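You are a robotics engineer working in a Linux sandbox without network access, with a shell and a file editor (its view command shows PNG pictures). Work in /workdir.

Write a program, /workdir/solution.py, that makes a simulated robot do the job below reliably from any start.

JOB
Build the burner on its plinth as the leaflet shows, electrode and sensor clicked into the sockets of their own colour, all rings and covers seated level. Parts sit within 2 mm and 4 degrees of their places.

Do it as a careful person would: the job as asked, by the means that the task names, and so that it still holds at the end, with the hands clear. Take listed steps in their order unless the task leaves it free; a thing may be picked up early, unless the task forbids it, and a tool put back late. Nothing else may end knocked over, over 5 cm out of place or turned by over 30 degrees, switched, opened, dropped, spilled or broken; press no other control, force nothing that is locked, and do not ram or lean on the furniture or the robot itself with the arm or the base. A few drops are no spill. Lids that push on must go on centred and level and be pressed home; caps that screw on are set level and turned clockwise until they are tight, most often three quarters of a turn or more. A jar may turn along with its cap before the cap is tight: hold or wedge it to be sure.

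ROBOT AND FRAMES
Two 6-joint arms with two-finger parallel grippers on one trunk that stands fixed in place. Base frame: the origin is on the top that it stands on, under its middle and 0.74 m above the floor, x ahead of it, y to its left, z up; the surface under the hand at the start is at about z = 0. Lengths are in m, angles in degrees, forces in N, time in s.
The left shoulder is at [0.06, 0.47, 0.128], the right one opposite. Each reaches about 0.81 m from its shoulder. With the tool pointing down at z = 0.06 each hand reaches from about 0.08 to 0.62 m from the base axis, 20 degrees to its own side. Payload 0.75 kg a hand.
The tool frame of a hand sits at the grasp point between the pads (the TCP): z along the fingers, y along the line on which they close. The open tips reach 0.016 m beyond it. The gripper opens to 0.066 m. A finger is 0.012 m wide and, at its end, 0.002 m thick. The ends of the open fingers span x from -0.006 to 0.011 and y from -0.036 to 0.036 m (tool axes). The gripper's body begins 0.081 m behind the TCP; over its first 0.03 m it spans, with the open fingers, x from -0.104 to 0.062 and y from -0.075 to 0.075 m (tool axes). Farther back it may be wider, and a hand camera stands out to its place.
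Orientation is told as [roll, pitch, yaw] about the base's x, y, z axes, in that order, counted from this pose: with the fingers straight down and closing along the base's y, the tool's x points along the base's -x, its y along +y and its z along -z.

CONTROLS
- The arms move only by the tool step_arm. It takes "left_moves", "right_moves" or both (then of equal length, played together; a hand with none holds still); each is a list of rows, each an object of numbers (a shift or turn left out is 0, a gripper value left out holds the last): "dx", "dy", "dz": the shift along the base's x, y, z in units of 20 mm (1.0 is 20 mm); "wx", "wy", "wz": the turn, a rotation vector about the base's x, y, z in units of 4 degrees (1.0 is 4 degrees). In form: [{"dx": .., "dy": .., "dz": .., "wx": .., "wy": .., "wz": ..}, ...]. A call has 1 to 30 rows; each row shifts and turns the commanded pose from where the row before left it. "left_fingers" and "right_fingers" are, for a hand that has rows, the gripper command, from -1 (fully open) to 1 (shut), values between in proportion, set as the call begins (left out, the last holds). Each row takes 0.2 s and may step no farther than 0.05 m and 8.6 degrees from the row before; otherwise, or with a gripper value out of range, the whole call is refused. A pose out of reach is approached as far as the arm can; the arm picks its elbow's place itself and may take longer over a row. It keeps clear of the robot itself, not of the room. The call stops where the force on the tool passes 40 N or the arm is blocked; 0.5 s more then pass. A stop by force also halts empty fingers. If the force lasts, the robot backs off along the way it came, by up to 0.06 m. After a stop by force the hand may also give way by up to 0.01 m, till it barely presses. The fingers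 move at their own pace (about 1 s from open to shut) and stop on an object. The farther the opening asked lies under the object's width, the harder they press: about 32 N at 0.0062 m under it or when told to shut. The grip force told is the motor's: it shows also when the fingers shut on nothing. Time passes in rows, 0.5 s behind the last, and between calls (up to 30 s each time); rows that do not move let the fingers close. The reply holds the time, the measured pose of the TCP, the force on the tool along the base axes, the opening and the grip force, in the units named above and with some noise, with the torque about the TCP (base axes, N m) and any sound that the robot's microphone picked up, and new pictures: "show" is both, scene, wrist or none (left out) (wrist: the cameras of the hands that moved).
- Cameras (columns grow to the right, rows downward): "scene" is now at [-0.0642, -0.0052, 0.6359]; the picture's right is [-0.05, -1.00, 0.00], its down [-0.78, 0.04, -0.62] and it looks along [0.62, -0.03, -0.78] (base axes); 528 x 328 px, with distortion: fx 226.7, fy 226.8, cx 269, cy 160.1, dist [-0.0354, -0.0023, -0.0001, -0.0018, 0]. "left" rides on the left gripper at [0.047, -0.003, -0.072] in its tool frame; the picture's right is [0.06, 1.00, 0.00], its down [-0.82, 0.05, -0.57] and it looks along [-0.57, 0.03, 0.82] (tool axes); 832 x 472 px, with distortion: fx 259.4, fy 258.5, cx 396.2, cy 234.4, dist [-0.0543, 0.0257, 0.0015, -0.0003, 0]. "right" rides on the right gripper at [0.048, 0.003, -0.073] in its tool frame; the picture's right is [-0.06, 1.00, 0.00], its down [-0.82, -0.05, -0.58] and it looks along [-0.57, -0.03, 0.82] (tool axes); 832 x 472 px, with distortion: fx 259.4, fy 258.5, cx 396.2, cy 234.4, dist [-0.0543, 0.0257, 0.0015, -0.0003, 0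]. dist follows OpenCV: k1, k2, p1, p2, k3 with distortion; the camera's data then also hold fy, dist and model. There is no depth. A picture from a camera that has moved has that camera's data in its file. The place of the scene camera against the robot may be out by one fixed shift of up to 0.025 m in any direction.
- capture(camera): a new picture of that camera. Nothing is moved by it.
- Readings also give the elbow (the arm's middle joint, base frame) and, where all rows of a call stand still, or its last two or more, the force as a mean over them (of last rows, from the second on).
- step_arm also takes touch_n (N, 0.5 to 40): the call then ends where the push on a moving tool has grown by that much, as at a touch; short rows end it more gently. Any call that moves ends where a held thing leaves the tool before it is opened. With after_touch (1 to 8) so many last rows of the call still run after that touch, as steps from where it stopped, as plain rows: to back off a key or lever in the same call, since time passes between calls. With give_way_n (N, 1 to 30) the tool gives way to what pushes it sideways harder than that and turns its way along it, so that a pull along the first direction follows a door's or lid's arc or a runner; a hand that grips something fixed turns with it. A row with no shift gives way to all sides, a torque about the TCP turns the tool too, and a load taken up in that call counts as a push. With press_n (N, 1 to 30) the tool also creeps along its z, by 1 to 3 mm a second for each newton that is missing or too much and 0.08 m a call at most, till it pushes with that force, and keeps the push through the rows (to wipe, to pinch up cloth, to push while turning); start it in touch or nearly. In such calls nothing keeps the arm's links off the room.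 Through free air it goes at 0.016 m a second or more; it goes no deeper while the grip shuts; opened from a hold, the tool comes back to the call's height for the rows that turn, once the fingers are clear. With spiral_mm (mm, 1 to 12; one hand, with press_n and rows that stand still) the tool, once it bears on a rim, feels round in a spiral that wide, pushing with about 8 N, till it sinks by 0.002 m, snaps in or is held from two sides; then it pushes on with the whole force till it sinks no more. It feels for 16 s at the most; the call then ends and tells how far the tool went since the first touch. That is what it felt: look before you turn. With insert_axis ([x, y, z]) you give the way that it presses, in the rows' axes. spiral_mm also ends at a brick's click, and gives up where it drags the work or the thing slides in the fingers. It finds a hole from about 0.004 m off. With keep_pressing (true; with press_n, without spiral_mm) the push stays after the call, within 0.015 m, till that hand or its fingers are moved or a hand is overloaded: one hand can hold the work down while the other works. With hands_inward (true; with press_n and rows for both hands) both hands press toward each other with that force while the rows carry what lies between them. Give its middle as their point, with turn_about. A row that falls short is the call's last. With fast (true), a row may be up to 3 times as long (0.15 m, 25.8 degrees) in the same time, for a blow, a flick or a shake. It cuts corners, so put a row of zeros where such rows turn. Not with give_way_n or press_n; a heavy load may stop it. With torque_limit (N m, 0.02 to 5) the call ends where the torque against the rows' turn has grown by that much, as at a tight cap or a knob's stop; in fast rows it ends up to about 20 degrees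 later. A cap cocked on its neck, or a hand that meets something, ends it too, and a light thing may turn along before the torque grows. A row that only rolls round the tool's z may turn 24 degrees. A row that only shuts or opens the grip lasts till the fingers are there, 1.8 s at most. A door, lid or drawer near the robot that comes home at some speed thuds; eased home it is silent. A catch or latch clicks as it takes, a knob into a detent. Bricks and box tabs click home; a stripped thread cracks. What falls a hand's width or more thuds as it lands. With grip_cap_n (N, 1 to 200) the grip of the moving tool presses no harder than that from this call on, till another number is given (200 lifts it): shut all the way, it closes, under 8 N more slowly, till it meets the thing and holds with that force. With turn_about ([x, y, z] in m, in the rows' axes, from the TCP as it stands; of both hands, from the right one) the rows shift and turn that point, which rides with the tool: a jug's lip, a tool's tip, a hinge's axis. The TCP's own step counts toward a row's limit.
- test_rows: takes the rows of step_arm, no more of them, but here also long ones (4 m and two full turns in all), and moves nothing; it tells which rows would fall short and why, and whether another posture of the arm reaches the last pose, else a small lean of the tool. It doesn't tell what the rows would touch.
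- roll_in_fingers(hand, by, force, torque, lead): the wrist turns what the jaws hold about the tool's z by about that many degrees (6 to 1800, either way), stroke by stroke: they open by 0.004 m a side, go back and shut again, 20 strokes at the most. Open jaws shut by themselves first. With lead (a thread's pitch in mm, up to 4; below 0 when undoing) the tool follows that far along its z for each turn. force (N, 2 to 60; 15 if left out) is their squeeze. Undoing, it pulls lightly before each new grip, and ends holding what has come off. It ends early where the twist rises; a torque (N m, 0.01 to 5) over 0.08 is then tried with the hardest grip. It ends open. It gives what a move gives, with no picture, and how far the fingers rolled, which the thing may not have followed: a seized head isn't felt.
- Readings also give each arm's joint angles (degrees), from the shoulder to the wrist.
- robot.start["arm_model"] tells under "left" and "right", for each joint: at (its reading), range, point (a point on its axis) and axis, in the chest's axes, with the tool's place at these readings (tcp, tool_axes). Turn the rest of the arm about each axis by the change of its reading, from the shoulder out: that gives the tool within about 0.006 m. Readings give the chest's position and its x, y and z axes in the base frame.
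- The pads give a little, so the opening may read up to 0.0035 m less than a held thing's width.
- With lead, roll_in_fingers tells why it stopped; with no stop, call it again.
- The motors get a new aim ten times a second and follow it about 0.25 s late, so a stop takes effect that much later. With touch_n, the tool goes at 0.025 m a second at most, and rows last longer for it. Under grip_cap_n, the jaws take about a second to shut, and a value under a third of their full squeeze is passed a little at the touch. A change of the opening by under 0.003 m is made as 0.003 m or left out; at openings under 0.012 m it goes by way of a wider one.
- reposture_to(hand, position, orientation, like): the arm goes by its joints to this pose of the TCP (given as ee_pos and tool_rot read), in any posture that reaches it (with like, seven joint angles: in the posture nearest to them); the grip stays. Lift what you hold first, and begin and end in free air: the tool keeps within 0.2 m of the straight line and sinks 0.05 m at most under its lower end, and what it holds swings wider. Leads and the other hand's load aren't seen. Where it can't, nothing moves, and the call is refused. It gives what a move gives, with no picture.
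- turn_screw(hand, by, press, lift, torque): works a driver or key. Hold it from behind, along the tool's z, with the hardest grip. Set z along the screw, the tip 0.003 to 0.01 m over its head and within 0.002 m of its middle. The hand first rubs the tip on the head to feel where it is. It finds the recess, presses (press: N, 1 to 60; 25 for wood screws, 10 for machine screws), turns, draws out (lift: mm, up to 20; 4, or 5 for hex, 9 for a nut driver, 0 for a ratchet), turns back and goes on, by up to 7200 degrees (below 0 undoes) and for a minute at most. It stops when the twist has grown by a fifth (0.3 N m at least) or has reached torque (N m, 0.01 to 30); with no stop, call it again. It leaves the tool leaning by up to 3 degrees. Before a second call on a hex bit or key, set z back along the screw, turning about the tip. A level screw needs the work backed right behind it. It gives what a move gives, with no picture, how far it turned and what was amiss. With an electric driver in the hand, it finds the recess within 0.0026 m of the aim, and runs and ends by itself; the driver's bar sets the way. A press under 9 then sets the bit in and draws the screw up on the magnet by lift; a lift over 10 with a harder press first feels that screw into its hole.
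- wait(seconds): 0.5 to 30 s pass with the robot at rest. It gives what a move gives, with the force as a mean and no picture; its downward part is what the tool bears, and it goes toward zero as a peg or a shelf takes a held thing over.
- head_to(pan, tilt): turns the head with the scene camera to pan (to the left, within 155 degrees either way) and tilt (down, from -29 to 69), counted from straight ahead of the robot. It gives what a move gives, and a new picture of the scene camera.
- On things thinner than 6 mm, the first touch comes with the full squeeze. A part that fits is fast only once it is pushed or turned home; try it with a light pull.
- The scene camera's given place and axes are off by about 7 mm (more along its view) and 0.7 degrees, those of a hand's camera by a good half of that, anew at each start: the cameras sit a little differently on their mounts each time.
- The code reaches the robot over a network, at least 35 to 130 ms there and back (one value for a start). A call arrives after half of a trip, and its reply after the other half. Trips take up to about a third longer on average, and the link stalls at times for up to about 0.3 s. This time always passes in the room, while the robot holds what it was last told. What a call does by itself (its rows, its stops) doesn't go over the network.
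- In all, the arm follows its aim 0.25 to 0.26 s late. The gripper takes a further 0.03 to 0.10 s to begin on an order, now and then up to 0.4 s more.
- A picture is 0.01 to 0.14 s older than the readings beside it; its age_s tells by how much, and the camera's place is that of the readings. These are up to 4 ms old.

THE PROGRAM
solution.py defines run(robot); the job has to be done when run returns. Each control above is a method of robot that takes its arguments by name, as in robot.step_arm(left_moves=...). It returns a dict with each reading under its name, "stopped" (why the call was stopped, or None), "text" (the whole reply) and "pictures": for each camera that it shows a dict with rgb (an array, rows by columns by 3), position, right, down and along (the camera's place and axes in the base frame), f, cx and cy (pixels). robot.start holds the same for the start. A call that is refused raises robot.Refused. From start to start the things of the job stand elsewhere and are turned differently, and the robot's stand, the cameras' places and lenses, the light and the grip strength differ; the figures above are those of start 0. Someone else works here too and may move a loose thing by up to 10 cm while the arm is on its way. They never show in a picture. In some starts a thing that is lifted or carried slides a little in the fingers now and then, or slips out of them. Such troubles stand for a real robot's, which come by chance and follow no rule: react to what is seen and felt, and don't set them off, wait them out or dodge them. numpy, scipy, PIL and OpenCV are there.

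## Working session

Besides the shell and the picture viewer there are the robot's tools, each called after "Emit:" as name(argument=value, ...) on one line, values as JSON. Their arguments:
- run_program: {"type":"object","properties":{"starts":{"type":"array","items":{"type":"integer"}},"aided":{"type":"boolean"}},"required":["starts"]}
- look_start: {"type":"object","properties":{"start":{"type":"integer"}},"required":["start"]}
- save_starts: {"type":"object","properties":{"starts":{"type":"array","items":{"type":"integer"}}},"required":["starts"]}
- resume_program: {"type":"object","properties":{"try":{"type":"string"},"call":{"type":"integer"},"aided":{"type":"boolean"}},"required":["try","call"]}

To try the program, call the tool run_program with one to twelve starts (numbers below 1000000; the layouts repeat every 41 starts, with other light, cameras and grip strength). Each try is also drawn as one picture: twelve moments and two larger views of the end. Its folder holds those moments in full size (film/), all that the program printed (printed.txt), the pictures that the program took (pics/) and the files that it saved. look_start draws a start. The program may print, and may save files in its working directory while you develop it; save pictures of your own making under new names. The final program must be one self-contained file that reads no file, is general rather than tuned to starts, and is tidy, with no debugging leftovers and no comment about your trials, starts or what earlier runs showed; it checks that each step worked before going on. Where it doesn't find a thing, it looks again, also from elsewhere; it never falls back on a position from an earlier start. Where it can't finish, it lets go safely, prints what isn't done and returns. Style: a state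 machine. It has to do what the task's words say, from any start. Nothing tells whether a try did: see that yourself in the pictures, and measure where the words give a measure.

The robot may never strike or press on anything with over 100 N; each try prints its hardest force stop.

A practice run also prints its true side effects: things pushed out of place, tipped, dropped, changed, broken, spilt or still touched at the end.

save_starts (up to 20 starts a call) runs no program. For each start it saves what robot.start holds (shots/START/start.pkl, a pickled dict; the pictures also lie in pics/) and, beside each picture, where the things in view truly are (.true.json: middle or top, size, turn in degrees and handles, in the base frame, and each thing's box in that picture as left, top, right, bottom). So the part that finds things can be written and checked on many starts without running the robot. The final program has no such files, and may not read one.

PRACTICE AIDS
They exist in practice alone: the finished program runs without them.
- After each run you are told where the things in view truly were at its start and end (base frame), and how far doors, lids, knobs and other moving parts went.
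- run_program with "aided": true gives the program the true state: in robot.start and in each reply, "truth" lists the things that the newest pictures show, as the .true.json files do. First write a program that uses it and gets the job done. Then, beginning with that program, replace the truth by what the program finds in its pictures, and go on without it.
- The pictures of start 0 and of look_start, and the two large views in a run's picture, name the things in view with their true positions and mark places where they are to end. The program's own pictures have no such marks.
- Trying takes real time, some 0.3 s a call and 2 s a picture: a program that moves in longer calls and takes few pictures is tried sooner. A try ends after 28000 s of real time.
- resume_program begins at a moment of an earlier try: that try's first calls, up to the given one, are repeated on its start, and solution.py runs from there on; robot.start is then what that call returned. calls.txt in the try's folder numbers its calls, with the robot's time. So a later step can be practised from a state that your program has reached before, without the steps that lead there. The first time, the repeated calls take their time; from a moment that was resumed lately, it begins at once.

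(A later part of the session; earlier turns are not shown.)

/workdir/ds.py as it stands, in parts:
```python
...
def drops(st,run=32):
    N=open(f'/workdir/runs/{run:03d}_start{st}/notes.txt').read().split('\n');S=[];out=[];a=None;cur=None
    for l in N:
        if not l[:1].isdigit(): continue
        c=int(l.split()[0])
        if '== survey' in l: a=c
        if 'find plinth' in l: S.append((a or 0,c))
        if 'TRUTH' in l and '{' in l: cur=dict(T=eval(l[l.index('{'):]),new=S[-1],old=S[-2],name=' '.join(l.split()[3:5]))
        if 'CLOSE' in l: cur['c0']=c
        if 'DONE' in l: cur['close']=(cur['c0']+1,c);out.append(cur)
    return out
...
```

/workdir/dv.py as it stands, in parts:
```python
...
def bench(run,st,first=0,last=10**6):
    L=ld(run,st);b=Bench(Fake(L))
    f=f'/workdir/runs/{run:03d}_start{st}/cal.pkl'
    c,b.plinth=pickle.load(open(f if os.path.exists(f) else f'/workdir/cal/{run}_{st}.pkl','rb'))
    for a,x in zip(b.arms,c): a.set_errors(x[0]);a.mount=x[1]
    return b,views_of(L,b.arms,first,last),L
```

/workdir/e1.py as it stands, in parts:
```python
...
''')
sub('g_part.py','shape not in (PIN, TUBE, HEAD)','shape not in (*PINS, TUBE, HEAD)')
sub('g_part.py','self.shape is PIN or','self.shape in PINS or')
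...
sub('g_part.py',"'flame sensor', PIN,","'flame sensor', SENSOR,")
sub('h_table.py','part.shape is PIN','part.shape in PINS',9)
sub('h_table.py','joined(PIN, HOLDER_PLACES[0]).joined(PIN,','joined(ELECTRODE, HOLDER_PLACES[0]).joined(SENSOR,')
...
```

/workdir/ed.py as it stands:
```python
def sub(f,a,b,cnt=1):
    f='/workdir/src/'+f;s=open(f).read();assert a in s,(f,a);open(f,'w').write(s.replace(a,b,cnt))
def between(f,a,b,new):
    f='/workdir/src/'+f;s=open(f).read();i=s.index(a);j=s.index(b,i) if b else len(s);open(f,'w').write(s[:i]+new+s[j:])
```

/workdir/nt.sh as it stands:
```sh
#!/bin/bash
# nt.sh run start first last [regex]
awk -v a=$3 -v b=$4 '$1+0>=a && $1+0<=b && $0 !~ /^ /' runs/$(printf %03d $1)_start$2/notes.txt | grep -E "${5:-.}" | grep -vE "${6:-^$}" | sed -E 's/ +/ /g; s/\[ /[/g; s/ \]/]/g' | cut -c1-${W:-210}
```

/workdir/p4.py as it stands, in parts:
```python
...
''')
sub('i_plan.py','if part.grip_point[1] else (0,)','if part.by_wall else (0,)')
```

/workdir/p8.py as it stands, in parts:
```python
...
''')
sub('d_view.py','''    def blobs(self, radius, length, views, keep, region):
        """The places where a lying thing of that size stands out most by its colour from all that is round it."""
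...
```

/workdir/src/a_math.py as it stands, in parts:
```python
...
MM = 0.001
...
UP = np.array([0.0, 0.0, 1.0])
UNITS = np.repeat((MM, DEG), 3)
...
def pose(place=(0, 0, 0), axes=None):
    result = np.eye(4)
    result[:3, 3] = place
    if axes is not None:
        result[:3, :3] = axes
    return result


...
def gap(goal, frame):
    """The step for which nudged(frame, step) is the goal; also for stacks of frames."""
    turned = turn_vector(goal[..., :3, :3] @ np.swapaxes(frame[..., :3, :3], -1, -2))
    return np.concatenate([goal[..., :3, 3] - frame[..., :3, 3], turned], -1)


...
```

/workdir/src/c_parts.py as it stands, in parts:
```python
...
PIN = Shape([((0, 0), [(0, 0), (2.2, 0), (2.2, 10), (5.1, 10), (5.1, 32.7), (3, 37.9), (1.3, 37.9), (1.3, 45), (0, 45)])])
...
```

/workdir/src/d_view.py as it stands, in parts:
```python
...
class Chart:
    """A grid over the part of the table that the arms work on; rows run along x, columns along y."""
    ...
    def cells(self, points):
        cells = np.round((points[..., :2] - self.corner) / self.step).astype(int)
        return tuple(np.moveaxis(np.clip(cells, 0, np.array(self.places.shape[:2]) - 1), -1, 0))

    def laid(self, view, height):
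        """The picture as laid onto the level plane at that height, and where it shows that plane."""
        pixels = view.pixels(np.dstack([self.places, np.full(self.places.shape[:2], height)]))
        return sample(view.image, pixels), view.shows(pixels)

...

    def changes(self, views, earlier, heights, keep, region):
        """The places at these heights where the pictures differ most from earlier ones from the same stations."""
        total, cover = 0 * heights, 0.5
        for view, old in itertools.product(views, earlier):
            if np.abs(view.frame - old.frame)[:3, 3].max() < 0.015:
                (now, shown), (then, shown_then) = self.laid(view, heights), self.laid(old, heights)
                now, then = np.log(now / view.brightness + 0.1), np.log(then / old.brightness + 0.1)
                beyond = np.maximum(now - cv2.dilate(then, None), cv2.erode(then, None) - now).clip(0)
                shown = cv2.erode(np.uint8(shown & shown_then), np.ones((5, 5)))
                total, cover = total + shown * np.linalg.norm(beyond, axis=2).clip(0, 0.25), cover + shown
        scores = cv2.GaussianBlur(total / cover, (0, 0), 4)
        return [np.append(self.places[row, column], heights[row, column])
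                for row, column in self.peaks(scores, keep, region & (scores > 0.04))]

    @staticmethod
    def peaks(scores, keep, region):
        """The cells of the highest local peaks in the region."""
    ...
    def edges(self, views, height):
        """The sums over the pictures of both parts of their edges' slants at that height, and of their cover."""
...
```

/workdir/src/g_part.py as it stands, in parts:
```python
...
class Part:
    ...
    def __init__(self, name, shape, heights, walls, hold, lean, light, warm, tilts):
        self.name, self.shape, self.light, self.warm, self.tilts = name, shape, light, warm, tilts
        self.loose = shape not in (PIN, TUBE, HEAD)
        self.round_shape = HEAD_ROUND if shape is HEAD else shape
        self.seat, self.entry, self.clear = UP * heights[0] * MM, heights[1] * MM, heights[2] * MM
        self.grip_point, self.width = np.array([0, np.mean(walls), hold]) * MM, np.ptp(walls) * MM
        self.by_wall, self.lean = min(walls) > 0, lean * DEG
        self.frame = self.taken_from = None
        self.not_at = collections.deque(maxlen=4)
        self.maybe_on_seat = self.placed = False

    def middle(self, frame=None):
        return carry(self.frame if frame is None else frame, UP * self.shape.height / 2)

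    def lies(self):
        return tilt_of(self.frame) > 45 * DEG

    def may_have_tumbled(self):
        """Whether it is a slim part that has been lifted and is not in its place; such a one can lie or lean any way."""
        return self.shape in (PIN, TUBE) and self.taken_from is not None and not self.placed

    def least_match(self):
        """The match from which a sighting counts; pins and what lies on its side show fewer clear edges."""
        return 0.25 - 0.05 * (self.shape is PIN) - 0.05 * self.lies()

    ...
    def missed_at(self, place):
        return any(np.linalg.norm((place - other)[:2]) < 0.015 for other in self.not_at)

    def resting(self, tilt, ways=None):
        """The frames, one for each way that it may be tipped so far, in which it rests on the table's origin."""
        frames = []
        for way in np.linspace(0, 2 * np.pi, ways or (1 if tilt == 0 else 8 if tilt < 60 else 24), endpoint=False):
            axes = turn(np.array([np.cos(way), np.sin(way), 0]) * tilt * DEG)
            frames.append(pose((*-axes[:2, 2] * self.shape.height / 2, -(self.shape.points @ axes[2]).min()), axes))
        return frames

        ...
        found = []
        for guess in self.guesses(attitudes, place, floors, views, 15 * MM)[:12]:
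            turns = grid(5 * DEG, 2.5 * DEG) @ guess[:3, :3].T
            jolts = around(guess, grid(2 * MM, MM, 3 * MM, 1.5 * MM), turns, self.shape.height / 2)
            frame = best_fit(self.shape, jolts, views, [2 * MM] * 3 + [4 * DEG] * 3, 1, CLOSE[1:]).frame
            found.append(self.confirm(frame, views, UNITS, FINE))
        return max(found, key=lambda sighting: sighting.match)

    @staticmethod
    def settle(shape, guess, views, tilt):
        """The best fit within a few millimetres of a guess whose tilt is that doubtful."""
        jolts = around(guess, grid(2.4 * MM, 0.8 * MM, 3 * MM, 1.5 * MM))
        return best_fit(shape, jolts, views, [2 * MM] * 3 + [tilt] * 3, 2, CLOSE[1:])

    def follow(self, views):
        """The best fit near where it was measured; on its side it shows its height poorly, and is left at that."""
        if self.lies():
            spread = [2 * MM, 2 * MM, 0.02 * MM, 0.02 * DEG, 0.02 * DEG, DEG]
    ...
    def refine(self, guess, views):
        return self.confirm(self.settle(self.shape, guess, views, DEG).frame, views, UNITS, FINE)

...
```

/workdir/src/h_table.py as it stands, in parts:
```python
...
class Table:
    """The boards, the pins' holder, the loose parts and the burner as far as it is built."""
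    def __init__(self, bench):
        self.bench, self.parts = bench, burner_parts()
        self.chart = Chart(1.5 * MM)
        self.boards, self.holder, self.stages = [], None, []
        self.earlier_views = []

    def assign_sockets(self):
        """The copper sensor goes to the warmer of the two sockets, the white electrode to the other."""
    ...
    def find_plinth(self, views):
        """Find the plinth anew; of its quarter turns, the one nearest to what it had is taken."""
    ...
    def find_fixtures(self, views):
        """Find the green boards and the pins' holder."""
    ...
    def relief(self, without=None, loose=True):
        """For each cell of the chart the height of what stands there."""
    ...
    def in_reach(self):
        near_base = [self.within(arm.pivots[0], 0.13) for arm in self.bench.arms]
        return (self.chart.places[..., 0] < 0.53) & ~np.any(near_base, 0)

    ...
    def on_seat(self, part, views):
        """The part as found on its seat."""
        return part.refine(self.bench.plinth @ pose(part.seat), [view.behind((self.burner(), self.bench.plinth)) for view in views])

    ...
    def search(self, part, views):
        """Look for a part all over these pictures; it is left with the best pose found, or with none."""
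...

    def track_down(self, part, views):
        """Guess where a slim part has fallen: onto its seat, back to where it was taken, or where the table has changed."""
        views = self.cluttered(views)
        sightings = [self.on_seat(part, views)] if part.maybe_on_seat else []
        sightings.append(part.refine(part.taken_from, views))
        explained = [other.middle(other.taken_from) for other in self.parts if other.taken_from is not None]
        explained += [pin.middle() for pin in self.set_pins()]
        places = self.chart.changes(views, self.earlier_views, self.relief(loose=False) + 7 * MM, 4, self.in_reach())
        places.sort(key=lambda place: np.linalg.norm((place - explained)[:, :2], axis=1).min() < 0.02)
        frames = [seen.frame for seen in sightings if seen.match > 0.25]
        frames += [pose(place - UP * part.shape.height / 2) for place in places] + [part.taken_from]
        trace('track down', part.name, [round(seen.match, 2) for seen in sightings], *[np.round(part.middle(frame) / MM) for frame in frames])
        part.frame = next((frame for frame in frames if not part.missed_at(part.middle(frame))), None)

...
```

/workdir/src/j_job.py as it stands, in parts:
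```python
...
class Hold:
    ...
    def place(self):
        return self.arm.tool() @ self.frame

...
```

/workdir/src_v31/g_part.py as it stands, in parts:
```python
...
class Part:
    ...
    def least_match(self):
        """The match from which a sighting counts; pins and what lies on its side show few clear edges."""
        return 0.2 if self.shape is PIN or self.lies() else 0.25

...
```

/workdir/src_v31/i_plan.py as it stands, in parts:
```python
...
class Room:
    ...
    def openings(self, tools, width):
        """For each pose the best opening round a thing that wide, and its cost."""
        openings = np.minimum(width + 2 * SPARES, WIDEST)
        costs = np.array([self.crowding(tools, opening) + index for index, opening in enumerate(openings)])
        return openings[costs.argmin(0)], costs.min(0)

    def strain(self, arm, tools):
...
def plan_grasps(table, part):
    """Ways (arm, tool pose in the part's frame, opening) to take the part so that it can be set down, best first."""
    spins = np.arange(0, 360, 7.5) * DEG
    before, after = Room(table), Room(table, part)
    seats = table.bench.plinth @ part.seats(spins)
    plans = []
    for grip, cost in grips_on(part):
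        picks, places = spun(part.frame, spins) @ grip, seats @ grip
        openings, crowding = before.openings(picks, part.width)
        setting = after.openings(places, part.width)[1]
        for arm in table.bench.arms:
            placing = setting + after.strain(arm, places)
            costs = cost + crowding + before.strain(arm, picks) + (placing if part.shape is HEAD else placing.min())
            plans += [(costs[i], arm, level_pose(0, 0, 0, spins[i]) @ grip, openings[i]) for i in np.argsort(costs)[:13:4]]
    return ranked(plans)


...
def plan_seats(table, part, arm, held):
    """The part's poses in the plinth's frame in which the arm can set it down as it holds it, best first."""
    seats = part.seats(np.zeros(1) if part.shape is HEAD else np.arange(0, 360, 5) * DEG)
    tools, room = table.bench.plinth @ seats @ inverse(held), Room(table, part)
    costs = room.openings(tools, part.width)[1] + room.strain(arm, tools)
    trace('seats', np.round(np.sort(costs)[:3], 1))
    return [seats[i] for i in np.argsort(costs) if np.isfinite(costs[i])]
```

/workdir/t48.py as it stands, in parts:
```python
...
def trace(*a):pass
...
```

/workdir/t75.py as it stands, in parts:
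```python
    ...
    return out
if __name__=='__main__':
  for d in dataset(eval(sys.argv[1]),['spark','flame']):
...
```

```bash
cd /workdir && W=190 ./nt.sh 33 107 120 260 "." "swing|plans|allows|fixtures|search"| head -90
```

```text
120 189.5 find plinth 0.64 [0.2 0.2 0.1][0.06 0.07 -0.02]
120 189.5 track down spark electrode [np.float64(0.0)] [354. -31. 39.] [378. 302. 19.] [334. -566. 7.] [434. -379. 30.] [434. -380. 34.]
120 189.5 == choose spark electrode
120 189.5 == inspect spark electrode
137 235.7 inspect 0.26 [0.91 0.2] [1.306 0.604 4.267] [0.373 -0.038 0.055] 121.6
137 235.7 == grasp spark electrode
198 283.5 last look 0.33 0.37 [1.83 0.15] [3.7 -2.5 0.][0. 0. 0.17]
200 286.8 hover -1.4 0 drag 1.2
208 293.1 steer (4.9, 0.6) 035 (5.0, 0.2) 0 (4.7, 0.4) 4 (1.9, 0.5) 03 (2.9, 0.5) 0 (2.9, 0.6) 0 (1.8, 0.8) 03 (1.0, 1.0) [-0.6 0.8 -0.][1.31 0.15 -1.27]
208 293.1 reach [-0.8 1.3 -4.6][1.75 0.31 -1.27] landing [4.458 0.5 1.446]
215 300.7 hover 1.2 4 drag 1.85
215 300.7 reach [-0.3 1.1 -1.2][-0.54 0.72 0.9] landing [0.389 -1.12 -2.459]
216 301.8 grip 0 0.0086
216 301.8 == lift spark electrode
219 304.9 hold 0.31 64 [0. 0. -0.3][0.01 0. -0.01] slid 0.55 [-0. -0. -1.3][0.04 2.95 -0.07] ADOPTED
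219 304.9 == bring spark electrode
219 304.9 seats [24.8 26.8 27.7]
225 313.8 hold 0.52 60 [-0. 0.1 0.3][0.02 0.09 -0.] slid 0.52 [0. 0.1 0.4][0.03 0.04 -0.] 
225 313.8 plinth 0.75 146 [5.8 -2.4 0.1][-0.05 -0.12 -0.41]
225 313.8 == align spark electrode
228 317.5 hover 0.7 1 drag 1.18
230 319.0 hold 0.59 60 [-0. 0.1 0.3][0.03 0.04 -0.] slid 0.61 [-0.1 0.1 0.2][0.04 0.08 -0.] 
230 319.0 plinth 0.74 196 [0.3 -0.3 0.2][0.23 0.11 -0.2]
231 320.1 steer (0.5, 0.3) 3 (0.1, 0.3) [0.1 0.1 -0.][0.42 0.02 -0.56]
232 320.8 hold 0.58 60 [-0. 0.1 0.3][0.04 0.06 -0.] slid 0.59 [-0.1 0.1 0.2][0.03 0.11 -0.] 
232 320.8 plinth 0.73 184 [0.1 0.1 0.1][-0.06 -0.07 0.03]
232 320.8 aligned [-0.8 -0.7 15.][-0.52 0.85 0.55]
232 320.8 == insert spark electrode
234 324.4 sink [0.91, 0.0] [-7.2 7.3 9.6]
234 324.4 sunk [-0.7 0.2 6.8][0.36 0.54 0.75]
235 325.1 hold 0.53 52 [-0. 0.1 0.3][0.09 0.04 -0.] slid 0.53 [-0. 0.1 0.3][0.09 0.04 -0.] 
235 325.1 plinth 0.7 193 [-0.3 -0. -0.2][0.03 0.06 -0.01]
235 325.1 in [-0.6 0. 7.1][0.27 0.54 0.76]
250 337.3 stir failed 0.21
251 338.1 sink [-0.0] [9.7 -6.7 13.5]
251 338.1 sunk [-1.7 -2. 8.][0.7 0.79 1.39]
252 338.8 hold 0.54 52 [-0. 0.1 0.3][0.13 0.05 -0.] slid 0.54 [-0. 0.1 0.3][0.13 0.05 -0.] 
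252 338.8 plinth 0.71 195 [0.1 -0. -0.3][0. 0.07 -0.03]
252 338.8 in [-1.8 -2. 8.2][0.54 0.86 1.46]
252 338.8 == withdraw spark electrode
255 342.6 hold 0.6 60 [-0. 0.1 0.2][0.07 0.12 -0.] slid 0.6 [-0. 0.1 0.3][0.07 0.07 -0.] 
255 342.6 plinth 0.73 166 [-0.1 0.2 0.7][-0.05 -0.12 0.1]
255 342.6 SETBACK it does not go home
255 342.6 == align spark electrode
258 346.5 hover -0.8 1 drag 1.18
260 348.1 hold 0.56 60 [-0. 0.1 0.3][0.04 0.06 0.] slid 0.56 [0. 0.1 0.4][0.05 0.01 0.] 
260 348.1 plinth 0.72 203 [0.2 -0.3 -0.3][0.16 0.02 -0.06]
```

```bash
cd /workdir && W=190 ./nt.sh 33 101 200 400 "." "swing|fixtures|search"| head -60
```

```text
200 337.1 hover -4.5 0 drag 1.2
200 337.1 reach [1. -1. 4.5][-0.15 -0.21 0.13] landing [1.007 -0.963 4.535]
206 343.1 hover 1.0 4 drag 0.75
206 343.1 reach [-0.9 0. -1.][0.01 0.06 -0.02] landing [-0.597 0.579 -1.906]
208 344.6 steer (1.2, 0.4) 34 (0.3, 0.3) [0.1 0.3 -0.][-0.1 -0.33 -0.04]
209 345.6 grip 0 0.0014
210 346.5 pressed [0.3 -0.8 1.][-0.27 0.27 0.14] [1.4 -3.9 5.9]
211 347.5 pressed [0.4 -0.7 1.2][-0.29 0.25 0.14] [-2.1 4.1 4.8]
212 348.4 pressed [0.3 -0.6 1.1][-0.29 0.25 0.14] [3.7 -5.6 12.6]
213 349.4 pressed [0.4 -0.8 1.1][-0.34 0.23 0.14] [-0.2 1.3 11.4]
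214 350.4 pressed [0.4 -0.7 1.][-0.32 0.23 0.15] [3.4 -6.4 16.6]
215 351.3 heard ['heard: snap'] 1
215 351.3 pressed [0.2 -0.3 0.3][-0.22 0.29 0.15] [-4. 8.7 12.7]
217 353.3 grip 0.018000000000000002 0.0184
218 354.8 == choose spark electrode
218 354.8 == inspect flame sensor
218 354.8 plans [(1.0, 'right', 6, 24), (1.1, 'right', 6, 24), (1.1, 'right', 12, 24), (1.1, 'right', 6, 24)]
227 368.0 inspect 0.44 [0.57 0.67] [1.19 0.428 -1.076] [0.381 -0.387 0.011] 1.6
227 368.0 == grasp flame sensor
227 368.0 plans [(1.1, 'right', 6, 24), (1.1, 'right', 6, 24), (1.2, 'right', 6, 24), (1.2, 'right', 12, 24)]
232 375.2 last look 0.51 0.56 [0.59 0.65] [0.1 0. 0.4][0.32 -0.16 0.01]
234 378.1 hover 0.7 0 drag 1.21
234 378.1 reach [0.3 0.1 -0.7][0.13 -0.19 0.31] landing [0.296 0.074 -0.75]
235 379.2 grip 0 0.0085
235 379.2 == lift flame sensor
237 385.1 DROP flame sensor [0.348 -0.217 0.099]
238 386.7 grip 0.066 0.066
238 386.7 SETBACK it is not between the fingers
238 386.7 == survey flame sensor
266 415.2 find plinth 0.56 [-0.9 -0.1 -0.5][-0.08 0.28 -0.13]
266 415.2 track down flame sensor [np.float64(0.01)] [113. -216. 7.] [448. -390. 19.] [378. 300. 19.] [386. -390. 19.] [380. -387. 34.]
266 415.2 == choose flame sensor
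266 415.2 == inspect flame sensor
266 415.2 plans [(1.6, 'right', 0, 24), (1.6, 'right', 0, 24), (1.7, 'right', 0, 24), (1.8, 'right', 0, 24)]
270 450.0 allows right hand would fall short: row 6, 7, 8, 9, 10, 11 (row 6: the arm would meet the robot's body; short by 0.002 m and 3.0 degrees; no clear posture reaches the last pose fro
274 452.7 allows right hand would fall short: row 6, 7 (row 6: the arm would meet the robot's body; short by 0.008 m and 6.0 degrees; no clear posture reaches the last pose from here; it doe
275 452.7 allows right hand would fall short: row 9, 10, 11 (row 9: the arm would meet the robot's body; short by 0.002 m and 7.0 degrees; no clear posture reaches the last pose from here; i
276 452.7 allows right hand would fall short: row 6, 7, 8, 9 (row 6: the arm would meet the robot's body; short by 0.001 m and 4.0 degrees; no clear posture reaches the last pose from here; 
276 452.7 inspect 0.42 [0.81 0.5] [-1.244 2.746 -2.914] [0.114 -0.236 0.005] 91.7
276 452.7 == grasp flame sensor
276 452.7 plans [(30.8, 'right', 60, 24), (35.3, 'right', 60, 24), (37.1, 'right', 55, 24), (46.0, 'right', 55, 24)]
277 452.7 allows right hand would fall short: row 3, 4, 5 (row 3: the arm would meet the robot's body; short by 0.01 m and 7.0 degrees; no clear posture reaches the last pose from here; it d
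278 452.7 allows right hand would fall short: row 3, 4, 5 (row 3: the arm would meet the robot's body; short by 0.004 m and 3.0 degrees; no clear posture reaches the last pose from here; it 
279 452.7 allows right hand would fall short: row 3, 4, 5, 6 (row 3: the arm would meet the robot's body; short by 0.005 m and 4.0 degrees; no clear posture reaches the last pose from here; 
280 452.7 allows right hand would fall short: row 3, 4, 5, 6 (row 3: the arm would meet the robot's body; short by 0.005 m and 4.0 degrees; no clear posture reaches the last pose from here; 
286 479.6 last look 0.41 0.44 [0.81 0.62] [-1.2 -1. 0.][0. -0. -1.13]
288 482.6 reach [-2.1 -4.3 -6.9][-1.44 0.78 0.17] landing [-2.144 -4.306 -6.94]
290 486.2 reach [-1.6 -3.2 -6.9][-1.39 0.41 -0.04] landing [-1.613 -3.219 -6.905]
292 489.7 reach [-1.1 -4.7 -7.1][-2.21 0.74 0.13] landing [-1.062 -4.697 -7.059]
294 492.8 reach [-1. -2.9 -6.7][-2.32 1.02 0.13] landing [-1.008 -2.853 -6.694]
295 494.6 SETBACK the fingers do not get round it
295 494.6 == survey flame sensor
348 550.2 find plinth 0.54 [-0.3 -0.1 -0.4][-0.06 0.55 0.01]
348 550.2 track down flame sensor [np.float64(0.0)] [113. -220. 7.] [448. -391. 19.] [391. -457. 7.] [386. -391. 19.] [380. -387. 34.]
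348 550.2 == choose flame sensor
348 550.2 == inspect flame sensor
348 550.2 plans [(1.6, 'right', 0, 24), (1.6, 'right', 0, 24), (1.7, 'right', 0, 24), (1.8, 'right', 0, 24)]
352 585.0 allows right hand would fall short: row 6, 7, 8, 9, 10, 11 (row 6: the arm would meet the robot's body; short by 0.002 m and 3.0 degrees; no clear posture reaches the last pose fro
356 587.7 allows right hand would fall short: row 6, 7 (row 6: the arm would meet the robot's body; short by 0.008 m and 6.0 degrees; no clear posture reaches the last pose from here; it doe
357 587.7 allows right hand would fall short: row 9, 10, 11 (row 9: the arm would meet the robot's body; short by 0.002 m and 7.0 degrees; no clear posture reaches the last pose from here; i
```

```bash
cd /workdir && cat sh.py | head -30; python3 sh.py 33:107:137:252 5
```

```text
# sh.py run:start:first:last ... [cols] : overlays drawn by the program between these calls
import sys,pickle,glob,numpy as np,cv2
from lg import tile,crop,ld
A=sys.argv[1:];cols=int(A.pop()) if ':' not in A[-1] else 5;W=1700//cols;ims=[];lab=[]
for spec in A:
    r,st,a,b=map(int,spec.split(':'));d=f'runs/{r:03d}_start{st}';L=ld(r,st);D=pickle.load(open(d+'/drawn.pkl','rb'))
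    for call,side,pts,c,r in D:
        if a<=call<=b:
            w=2*r*1.15;sc=W/w;im=L[call][2]['pictures'][side]['rgb']
            im=np.ascontiguousarray((255*(crop(np.float32(im),*c,w,w,sc,False).clip(0,255)/255)**.65).astype(np.uint8))
            for p in pts: cv2.circle(im,tuple(int(x) for x in (p-c+w/2)*sc*16),12,(0,255,255),-1,cv2.LINE_AA,4)
            ims.append(im[::-1,::-1]);lab.append(f'{st}:{call}')
    del L
tile(ims,cols,labels=lab)
```

View /workdir/v/a.png

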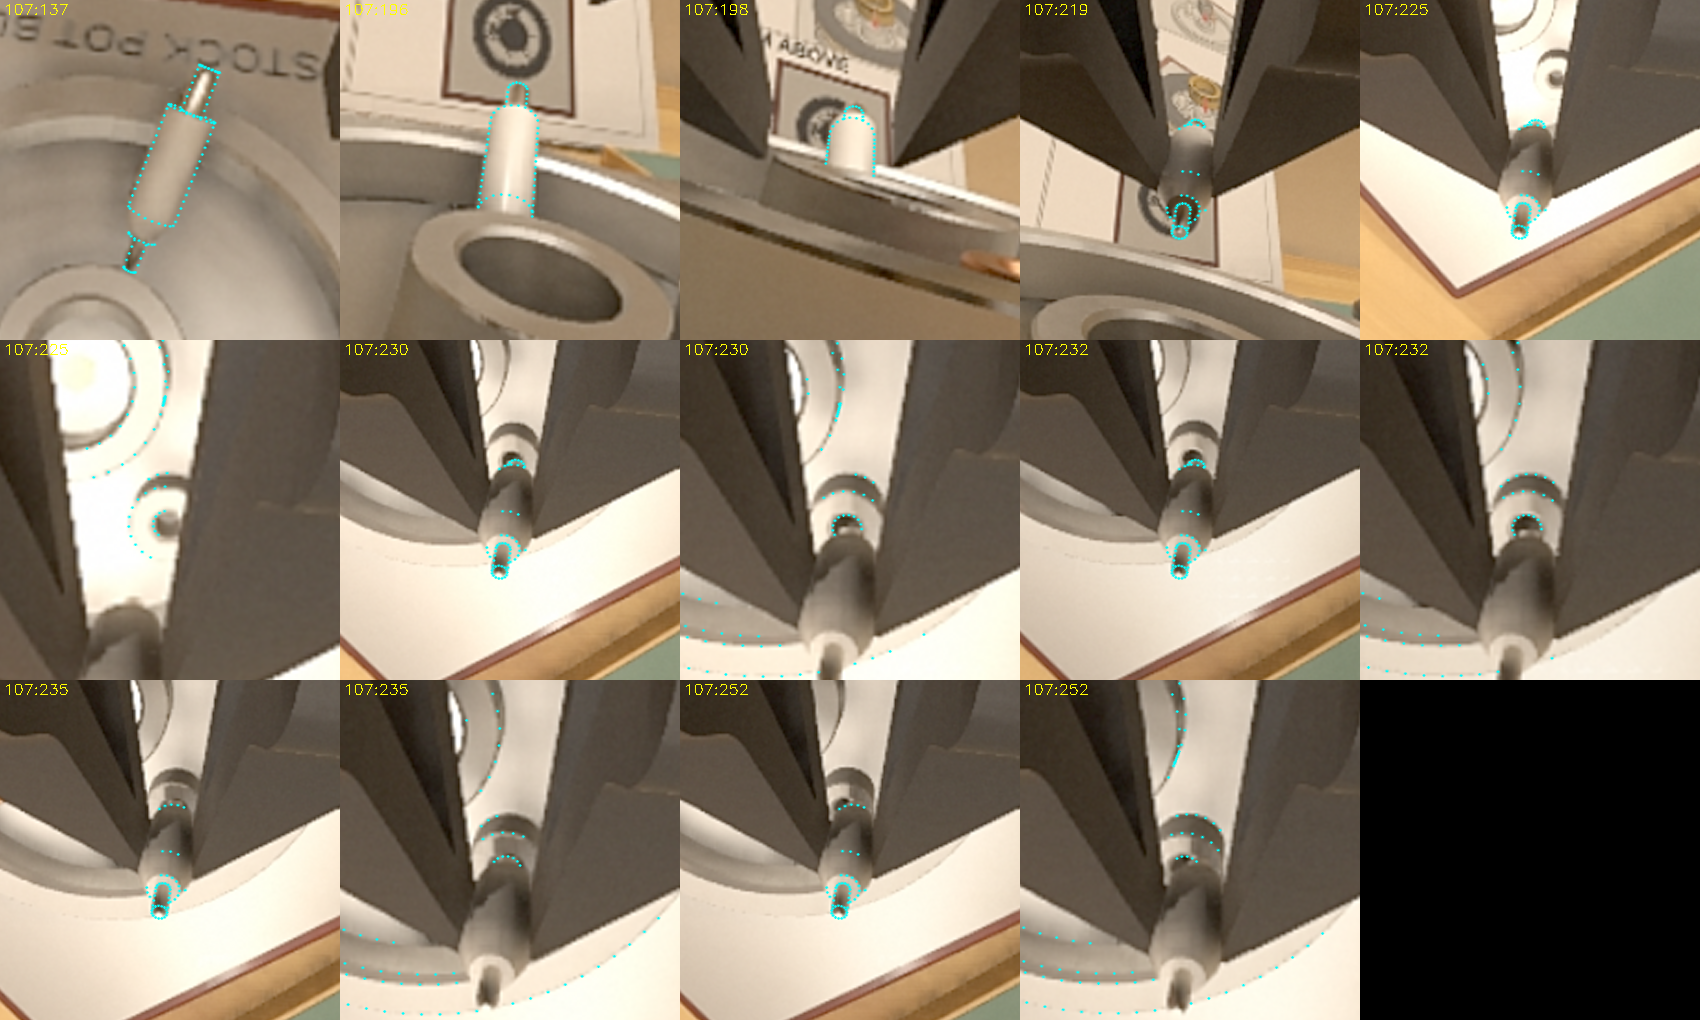

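```bash
cd /workdir && cat > t78.py <<'E'
# surveys after drops in run 33: change peaks with scores
from dv import *
def cases(st,run=33):
    N=[l for l in open(f'/workdir/runs/{run:03d}_start{st}/notes.txt') if l[:1].isdigit()]
    b,V,L=bench(run,st);S=[];a=None;out=[];drop=None;earlier=None
    for l in N:
        c=int(l.split()[0])
        if '== survey' in l: a=c
        if 'find plinth' in l: cur=[v for v in V if a<=v.call<=c]
        if 'DROP' in l: drop=' '.join(l.split()[3:5]);first=True
        if 'track down' in l:
            if first: out.append((drop,earlier,cur,c))
            first=False;td=True
        elif 'find plinth' in l: td=False
        if '== choose' in l and not td: earlier=cur
    return b,V,out
def peaks(t,N,O,heights,region,keep=6):
    got=[];real=Chart.peaks
    def spy(scores,keep,region):
        got.append(scores);return real(scores,keep,region)
    t.chart.peaks=spy;P=t.chart.changes(N,O,heights,keep,region);del t.chart.peaks
    return P,got[0]
if __name__=='__main__':
  ims=[]
  for st in eval(sys.argv[1]):
    b,V,C=cases(st);b.views=[v for v in V if v.call<C[0][1][0].call][-12:];t=Table(b);t.assign_sockets();t.find_plinth(C[0][1]);t.find_fixtures(C[0][1])
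    for name,O,N,c in C:
        P,S=peaks(t,N,O,t.relief(loose=False)+7*MM,t.in_reach())
        print(st,name[:5],c,len(O),len(N),' '.join('(%d,%d)%.2f'%(*(p[:2]/MM),S[t.chart.cells(p)]) for p in P),flush=True)
        if (st,name[:5]) in ((103,'mixin'),(106,'flame'),(104,'flame'),(99,'spark')): ims.append(cv2.cvtColor(np.uint8(S.clip(0,.2)[::-1,::-1]*1275),cv2.COLOR_GRAY2RGB))
  if ims: cv2.imwrite(sys.argv[2],np.vstack(ims))
E
(timeout 575 python3 t78.py "(97,98,100,101,105,107)" v/x.png > /tmp/a.txt 2>&1 &  timeout 575 python3 t78.py "(99,103,104,106)" v/a.png > /tmp/b.txt 2>&1; wait); cat /tmp/a.txt /tmp/b.txt
```

```text
97 spark 130 8 8 (311,-167)0.17 (437,-382)0.15 (376,300)0.07 (506,175)0.05 (433,-720)0.05 (418,-486)0.04
97 flame 253 8 8 (398,-382)0.19 (437,-382)0.15 (285,-16)0.07 (374,300)0.07 (414,-481)0.05 (430,-720)0.05
97 mixin 375 8 8 (379,-383)0.17 (437,-382)0.15 (311,16)0.09 (285,-16)0.08 (377,300)0.07 (418,-481)0.05
98 spark 119 8 8 (355,-470)0.08 (481,-383)0.08 (502,-364)0.08 (422,-592)0.07 (377,298)0.07 (421,-563)0.07
98 flame 247 8 8 (418,-392)0.15 (356,-473)0.09 (382,298)0.09 (418,268)0.08 (421,-591)0.07 (377,-347)0.07
98 mixin 373 8 8 (281,4)0.19 (193,151)0.16 (359,-391)0.16 (199,133)0.16 (411,-392)0.14 (517,-401)0.12
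100 spark 119 8 8 (404,-528)0.22 (452,-457)0.20 (462,-443)0.20 (411,-382)0.20 (491,-461)0.19 (374,298)0.06
100 flame 447 8 8 (407,-538)0.22 (433,-400)0.21 (374,-400)0.21 (436,-377)0.20 (464,-442)0.20 (398,-271)0.20
100 mixin 572 8 8 (407,-538)0.22 (380,-397)0.21 (380,-445)0.20 (173,-214)0.20 (405,-170)0.19 (364,-170)0.19
101 spark 121 8 8 (437,-361)0.20 (380,-417)0.09 (377,303)0.08 (164,-360)0.07 (377,-534)0.06 (199,-371)0.06
101 flame 266 8 8 (113,-215)0.18 (382,-386)0.17 (442,-386)0.15 (377,300)0.09 (408,265)0.09 (512,201)0.07
105 spark 118 8 8 (328,-268)0.18 (433,-480)0.12 (379,319)0.07 (445,-398)0.07 (454,259)0.05 (380,207)0.05
105 flame 281 8 8 (355,-398)0.19 (374,-481)0.17 (433,-480)0.12 (379,318)0.07 (445,-398)0.06 (298,-86)0.06
105 mixin 407 8 8 (383,18)0.23 (163,-64)0.20 (374,-481)0.17 (433,-480)0.12 (373,-23)0.10 (330,-113)0.09
107 spark 120 8 8 (353,-32)0.17 (434,-379)0.15 (377,301)0.08 (333,-565)0.07 (418,-511)0.06 (358,-478)0.06
99 spark 117 8 8 (370,300)0.08 (344,294)0.08 (377,-413)0.08 (355,-480)0.07 (410,-483)0.07 (515,-184)0.05
99 flame 856 8 8 (446,-386)0.15 (371,298)0.08 (284,-19)0.08 (356,-483)0.08 (377,-412)0.07 (411,-484)0.07
99 mixin 1065 9 16 (179,100)0.22 (140,205)0.17 (353,-480)0.10 (373,295)0.10 (431,-460)0.10 (430,-427)0.09bash: 14277 Killed                     timeout 575 python3 t78.py "(99,103,104,106)" v/a.png > /tmp/b.txt 2>&1
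```

View /workdir/v/a.png

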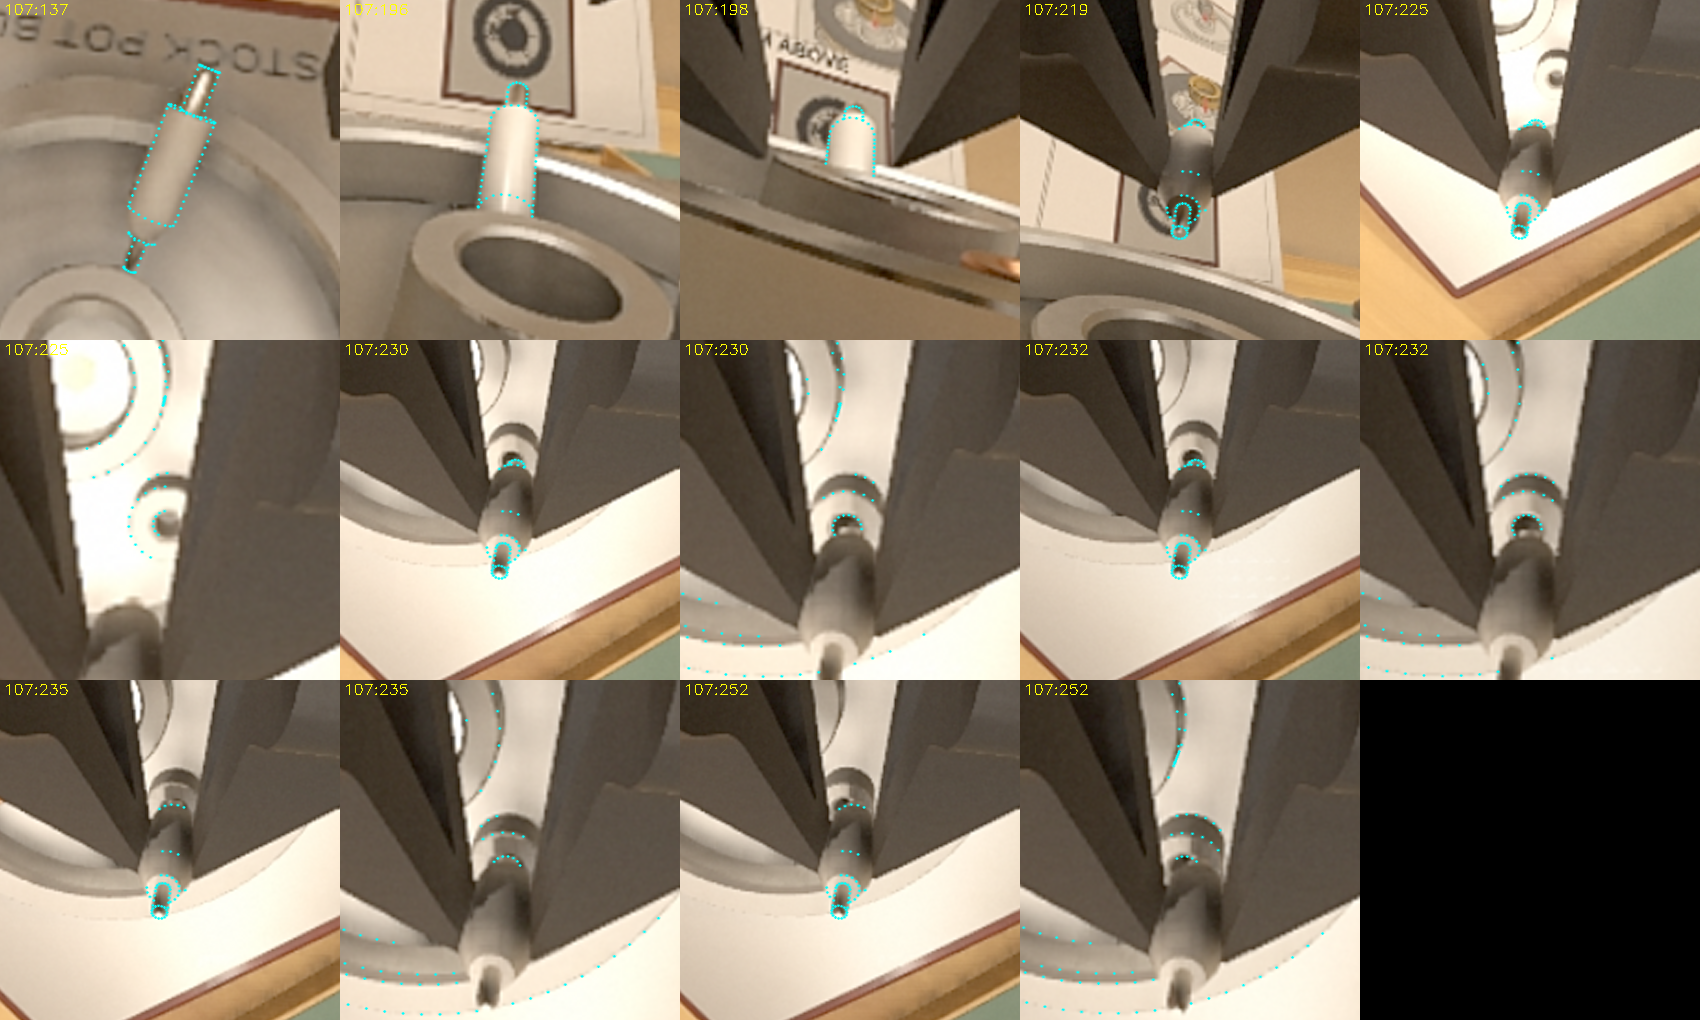

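```bash
cd /workdir && sed -i 's/b,V,L=bench(run,st);S/b,V,L=bench(run,st,0,{103:480,104:320,106:250}.get(st,10**6));S/' t78.py && for s in 103 104 106; do python3 t78.py "($s,)" v/c$s.png; done; python3 -c "
import cv2,numpy as np
cv2.imwrite('v/a.png',np.vstack([cv2.imread(f'v/c{s}.png') for s in (103,104,106)]))"
```

```text
103 spark 125 8 8 (383,-143)0.21 (431,-385)0.15 (379,300)0.08 (431,-720)0.07 (333,-586)0.07 (336,-540)0.07
103 flame 266 8 8 (431,-386)0.15 (380,300)0.10 (329,-582)0.08 (376,267)0.08 (407,270)0.07 (421,-720)0.07
103 mixin 477 9 16 (139,199)0.18 (446,-476)0.11 (353,-475)0.11 (419,-720)0.11 (341,-418)0.11 (414,-591)0.11
104 spark 186 8 16 (302,-135)0.19 (439,-380)0.15 (377,303)0.08 (401,-720)0.06 (359,-483)0.06 (341,-536)0.06
104 flame 313 8 8 (380,-382)0.16 (439,-380)0.15 (250,-145)0.14 (430,265)0.08 (380,303)0.08 (359,-476)0.07
106 spark 119 8 8 (427,-409)0.19 (377,308)0.08 (330,-563)0.08 (379,-398)0.05 (358,-463)0.05 (421,-528)0.05
106 flame 241 8 8 (344,-392)0.23 (320,-445)0.17 (430,-439)0.13 (328,-574)0.08 (376,308)0.08 (440,-398)0.08
```

View /workdir/v/a.png

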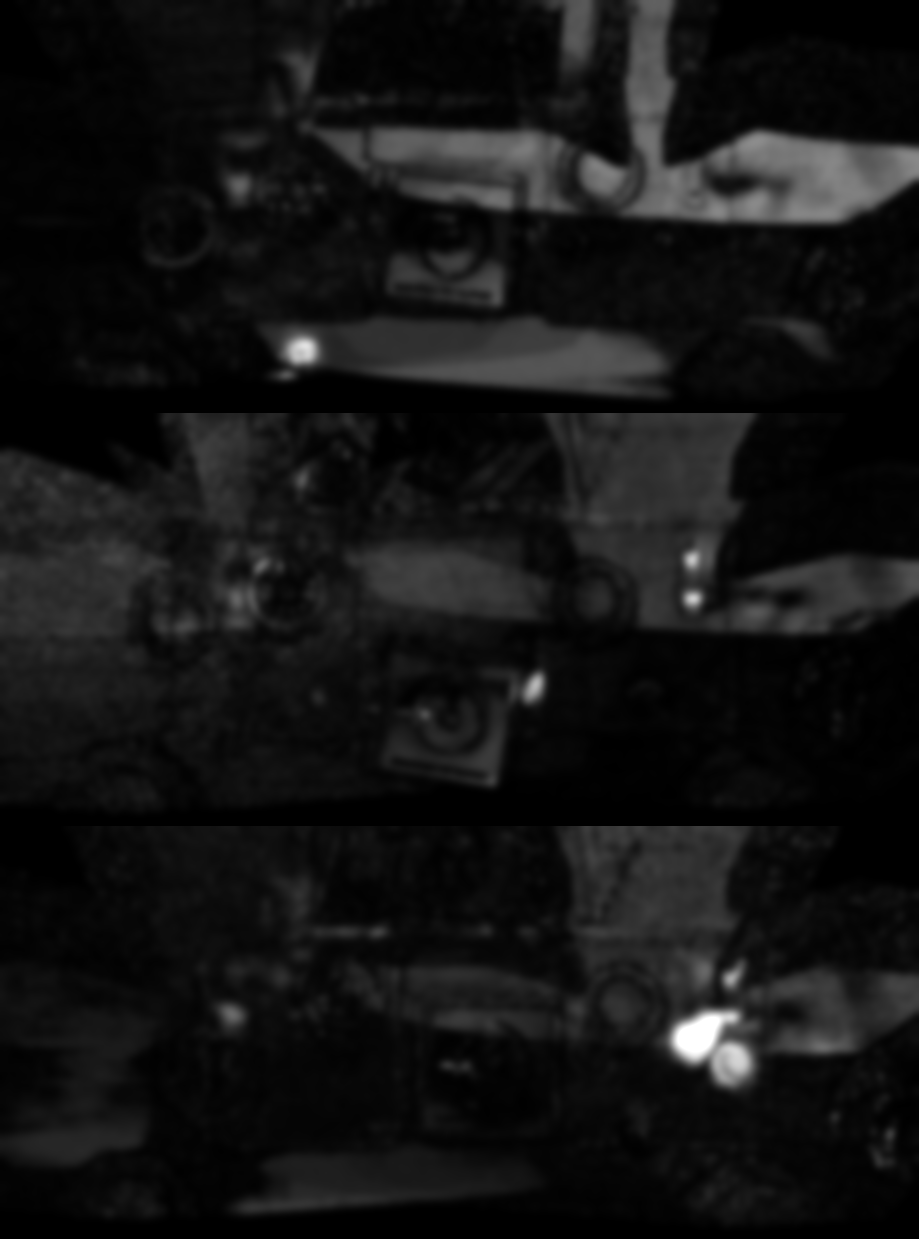

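```bash
cd /workdir && cat > /tmp/e.py <<'E'
from ed import *
between('d_view.py','    def changes(self','    @staticmethod\n    def peaks','''    def changes(self, views, earlier, heights, keep, region):
        """Where and how much, at these heights, the pictures differ most from earlier ones from the same stations."""
        total, cover = 0 * heights, 0.5
        for view, old in itertools.product(views, earlier):
            if np.abs(view.frame - old.frame)[:3, 3].max() < 0.015:
                (now, shown), (then, shown_then) = self.laid(view, heights), self.laid(old, heights)
                shown = cv2.erode(np.uint8(shown & shown_then), np.ones((5, 5)))
                now, then = np.log(now / view.brightness + 0.1), np.log(then / old.brightness + 0.1)
                now -= np.median((now - then)[shown > 0], 0)
                beyond = np.maximum(now - cv2.dilate(then, None), cv2.erode(then, None) - now).clip(0)
                total, cover = total + shown * np.linalg.norm(beyond, axis=2).clip(0, 0.25), cover + shown
        scores = cv2.GaussianBlur(total / cover, (0, 0), 4)
        return [(np.append(self.places[row, column], heights[row, column]), scores[row, column])
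                for row, column in self.peaks(scores, keep, region)]

''')
between('h_table.py',"    def track_down(self",None,'''    def novelty(self, part, place):
        """How likely a change at that place is to be the fallen part, rather than what is known to have moved."""
        for other, old in zip(self.parts, self.earlier_frames):
            ends = [other.middle(frame)[:2] for frame in (old, other.frame) if frame is not None]
            moved = len(ends) == 1 or np.ptp(ends, axis=0).max() > 0.01 if ends else False
            if moved and np.linalg.norm(ends - place[:2], axis=1).min() < other.shape.radius + 0.015:
                return 0.6 if other is part else 0.3
        return 1

    def track_down(self, part, views):
        """Guess where a slim part has fallen: onto its seat, back to where it was taken, or where the table has changed."""
        cluttered = self.cluttered(views)
        frames = [seen.frame for seen in [self.on_seat(part, cluttered)] if part.maybe_on_seat and seen.match > 0.25]
        frames += [seen.frame for seen in [part.refine(part.taken_from, cluttered)] if seen.match > 0.12]
        changes = self.chart.changes(views, self.earlier_views, self.relief(loose=False) + 7 * MM, 20, self.in_reach())
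        changes.sort(key=lambda change: -change[1] * self.novelty(part, change[0]))
        frames += [pose(place - UP * part.shape.height / 2) for place, _ in changes]
        trace('track down', part.name, len(frames) - len(changes), *[f'{np.round(place[:2] / MM)} {score:.2f}*{self.novelty(part, place)}' for place, score in changes[:5]])
        part.frame = next((frame for frame in frames[:3] if not part.missed_at(part.middle(frame))), None)

    def search_all(self, views):
        """Look for all loose parts, the large ones first."""
        loose = [part for part in self.parts if not part.placed]
        for part in loose:
            part.frame = None
        for part in sorted(loose, key=lambda part: (part.may_have_tumbled(), -part.shape.radius)):
            if part.may_have_tumbled():
                self.track_down(part, views)
            if part.frame is None:
                self.search(part, views)
        if not any(part.may_have_tumbled() for part in loose):
            self.earlier_views, self.earlier_frames = views, [part.frame for part in self.parts]
''')
sub('h_table.py',"self.earlier_views = []","self.earlier_views, self.earlier_frames = [], []")
sub('g_part.py',"""pins and what lies on its side show fewer clear edges.\"\"\"
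        return 0.25 - 0.05 * (self.shape is PIN) - 0.05 * self.lies()""","""pins and what lies on its side show few clear edges.\"\"\"
        return 0.2 if self.shape is PIN or self.lies() else 0.25""")
sub('g_part.py',"self.not_at = collections.deque(maxlen=4)\n","self.not_at, self.failed_tools = collections.deque(maxlen=4), []\n")
sub('g_part.py',"    def resting(self, tilt",'''    def staleness(self, tools):
        """A cost for poses of a hand that are much like ones in which taking it or setting it down has failed."""
        return sum(3.0 * (np.linalg.norm(gap(tools, tool) / UNITS, axis=-1) < 25) for tool in self.failed_tools)

    def resting(self, tilt''')
sub('i_plan.py',"""        setting = after.openings(places, part.width)[1]
""","""        taking, setting = cost + crowding + part.staleness(picks), after.openings(places, part.width)[1]
""")
sub('i_plan.py',"costs = cost + crowding + before.strain(arm, picks) +","costs = taking + before.strain(arm, picks) +")
sub('i_plan.py',"costs = room.openings(tools, part.width)[1] + room.strain(arm, tools)\n","costs = room.openings(tools, part.width)[1] + room.strain(arm, tools) + part.staleness(tools)\n")
E
PYTHONPATH=. python3 /tmp/e.py; grep -n "failed_tools\|do not get round\|not go home" src/*.py; sed -n '/def grasp/,/def lift/p' src/j_job.py
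```

```text
src/g_part.py:23:        self.not_at, self.failed_tools = collections.deque(maxlen=4), []
src/g_part.py:58:        return sum(3.0 * (np.linalg.norm(gap(tools, tool) / UNITS, axis=-1) < 25) for tool in self.failed_tools)
src/j_job.py:216:        raise Trouble('the fingers do not get round it')
src/j_job.py:315:        """The part did not go home: lift it off for another try."""
src/j_job.py:320:        return self.once_more('it does not go home', self.align)
    def grasp(self):
        part = self.part
        arm, grip, opening = self.pick_grasp(part, plan_grasps(self.table, part))
        above = part.backed_off(part.frame @ grip)
        arm.swing(shifted(above, UP * 0.04), **arm.fingers(opening))
        views = [arm.look()]
        arm.glide(above, 6 * MM)
        views = self.table.cluttered(views + [arm.look()])
        seen = part.follow(views)
        last = fit(part.shape, seen.frame, views[1:], [0.3 * MM] * 3 + [0.3 * DEG] * 3, FINE)
        trace('last look', round(seen.match, 2), round(last.match, 2), np.round(tint_of(part.round_shape, seen.frame, views), 2), fmt(gap(seen.frame, part.frame)))
        trace_draw(views, part.shape, seen.frame)
        if seen.match < part.least_match() - 0.03 or last.match < 0.14:
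            raise Trouble('it was moved')
        part.frame = seen.frame
        depth_slack = max(1.8 * MM, 0 if part.lies() else 0.08 * part.shape.height)
        self.reach_round(part.frame @ grip, part.backed_off(part.frame @ grip), depth_slack)
        hold = Hold(arm, part, grip)
        arm.grip(0)
        if not hold.holds():
            arm.grip(opening)
            arm.glide(above)
            hold.check()
        self.hold, part.taken_from = hold, part.frame
        part.not_at.clear()
        return self.lift

    def reach_round(self, goal, above, depth_slack=1.8 * MM):
        """Bring the open fingers down round the part; if they end too far off, draw back and aim anew."""
        arm, miss = self.arm, np.zeros(3)
        for leniency in (1, 1.25, 1.5, 1.75):
            arm.glide(shifted(above, miss), 6 * MM)
            arm.glide(shifted(goal, miss + UP * MM), 5 * MM)
            landing = gap(goal, arm.tool())[:3]
            if landing[2] > -6 * MM:
                arm.hover(np.eye(4), goal[2, 3])
                if np.hypot(*gap(goal, arm.tool())[:2]) > 1.7 * MM:
                    arm.ease_shoulder()
                    arm.steer(goal, np.eye(4), 6 * DEG)
            error = gap(goal, arm.tool())
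            trace('reach', fmt(error), 'landing', landing / MM)
            if np.hypot(*error[:2]) < 2 * MM * leniency and abs(error[2]) < depth_slack * leniency:
                return
            miss = miss + 0.6 * landing.clip(-3 * MM, 3 * MM)
        arm.glide(above, 6 * MM)
        raise Trouble('the fingers do not get round it')

    def lift(self):
```

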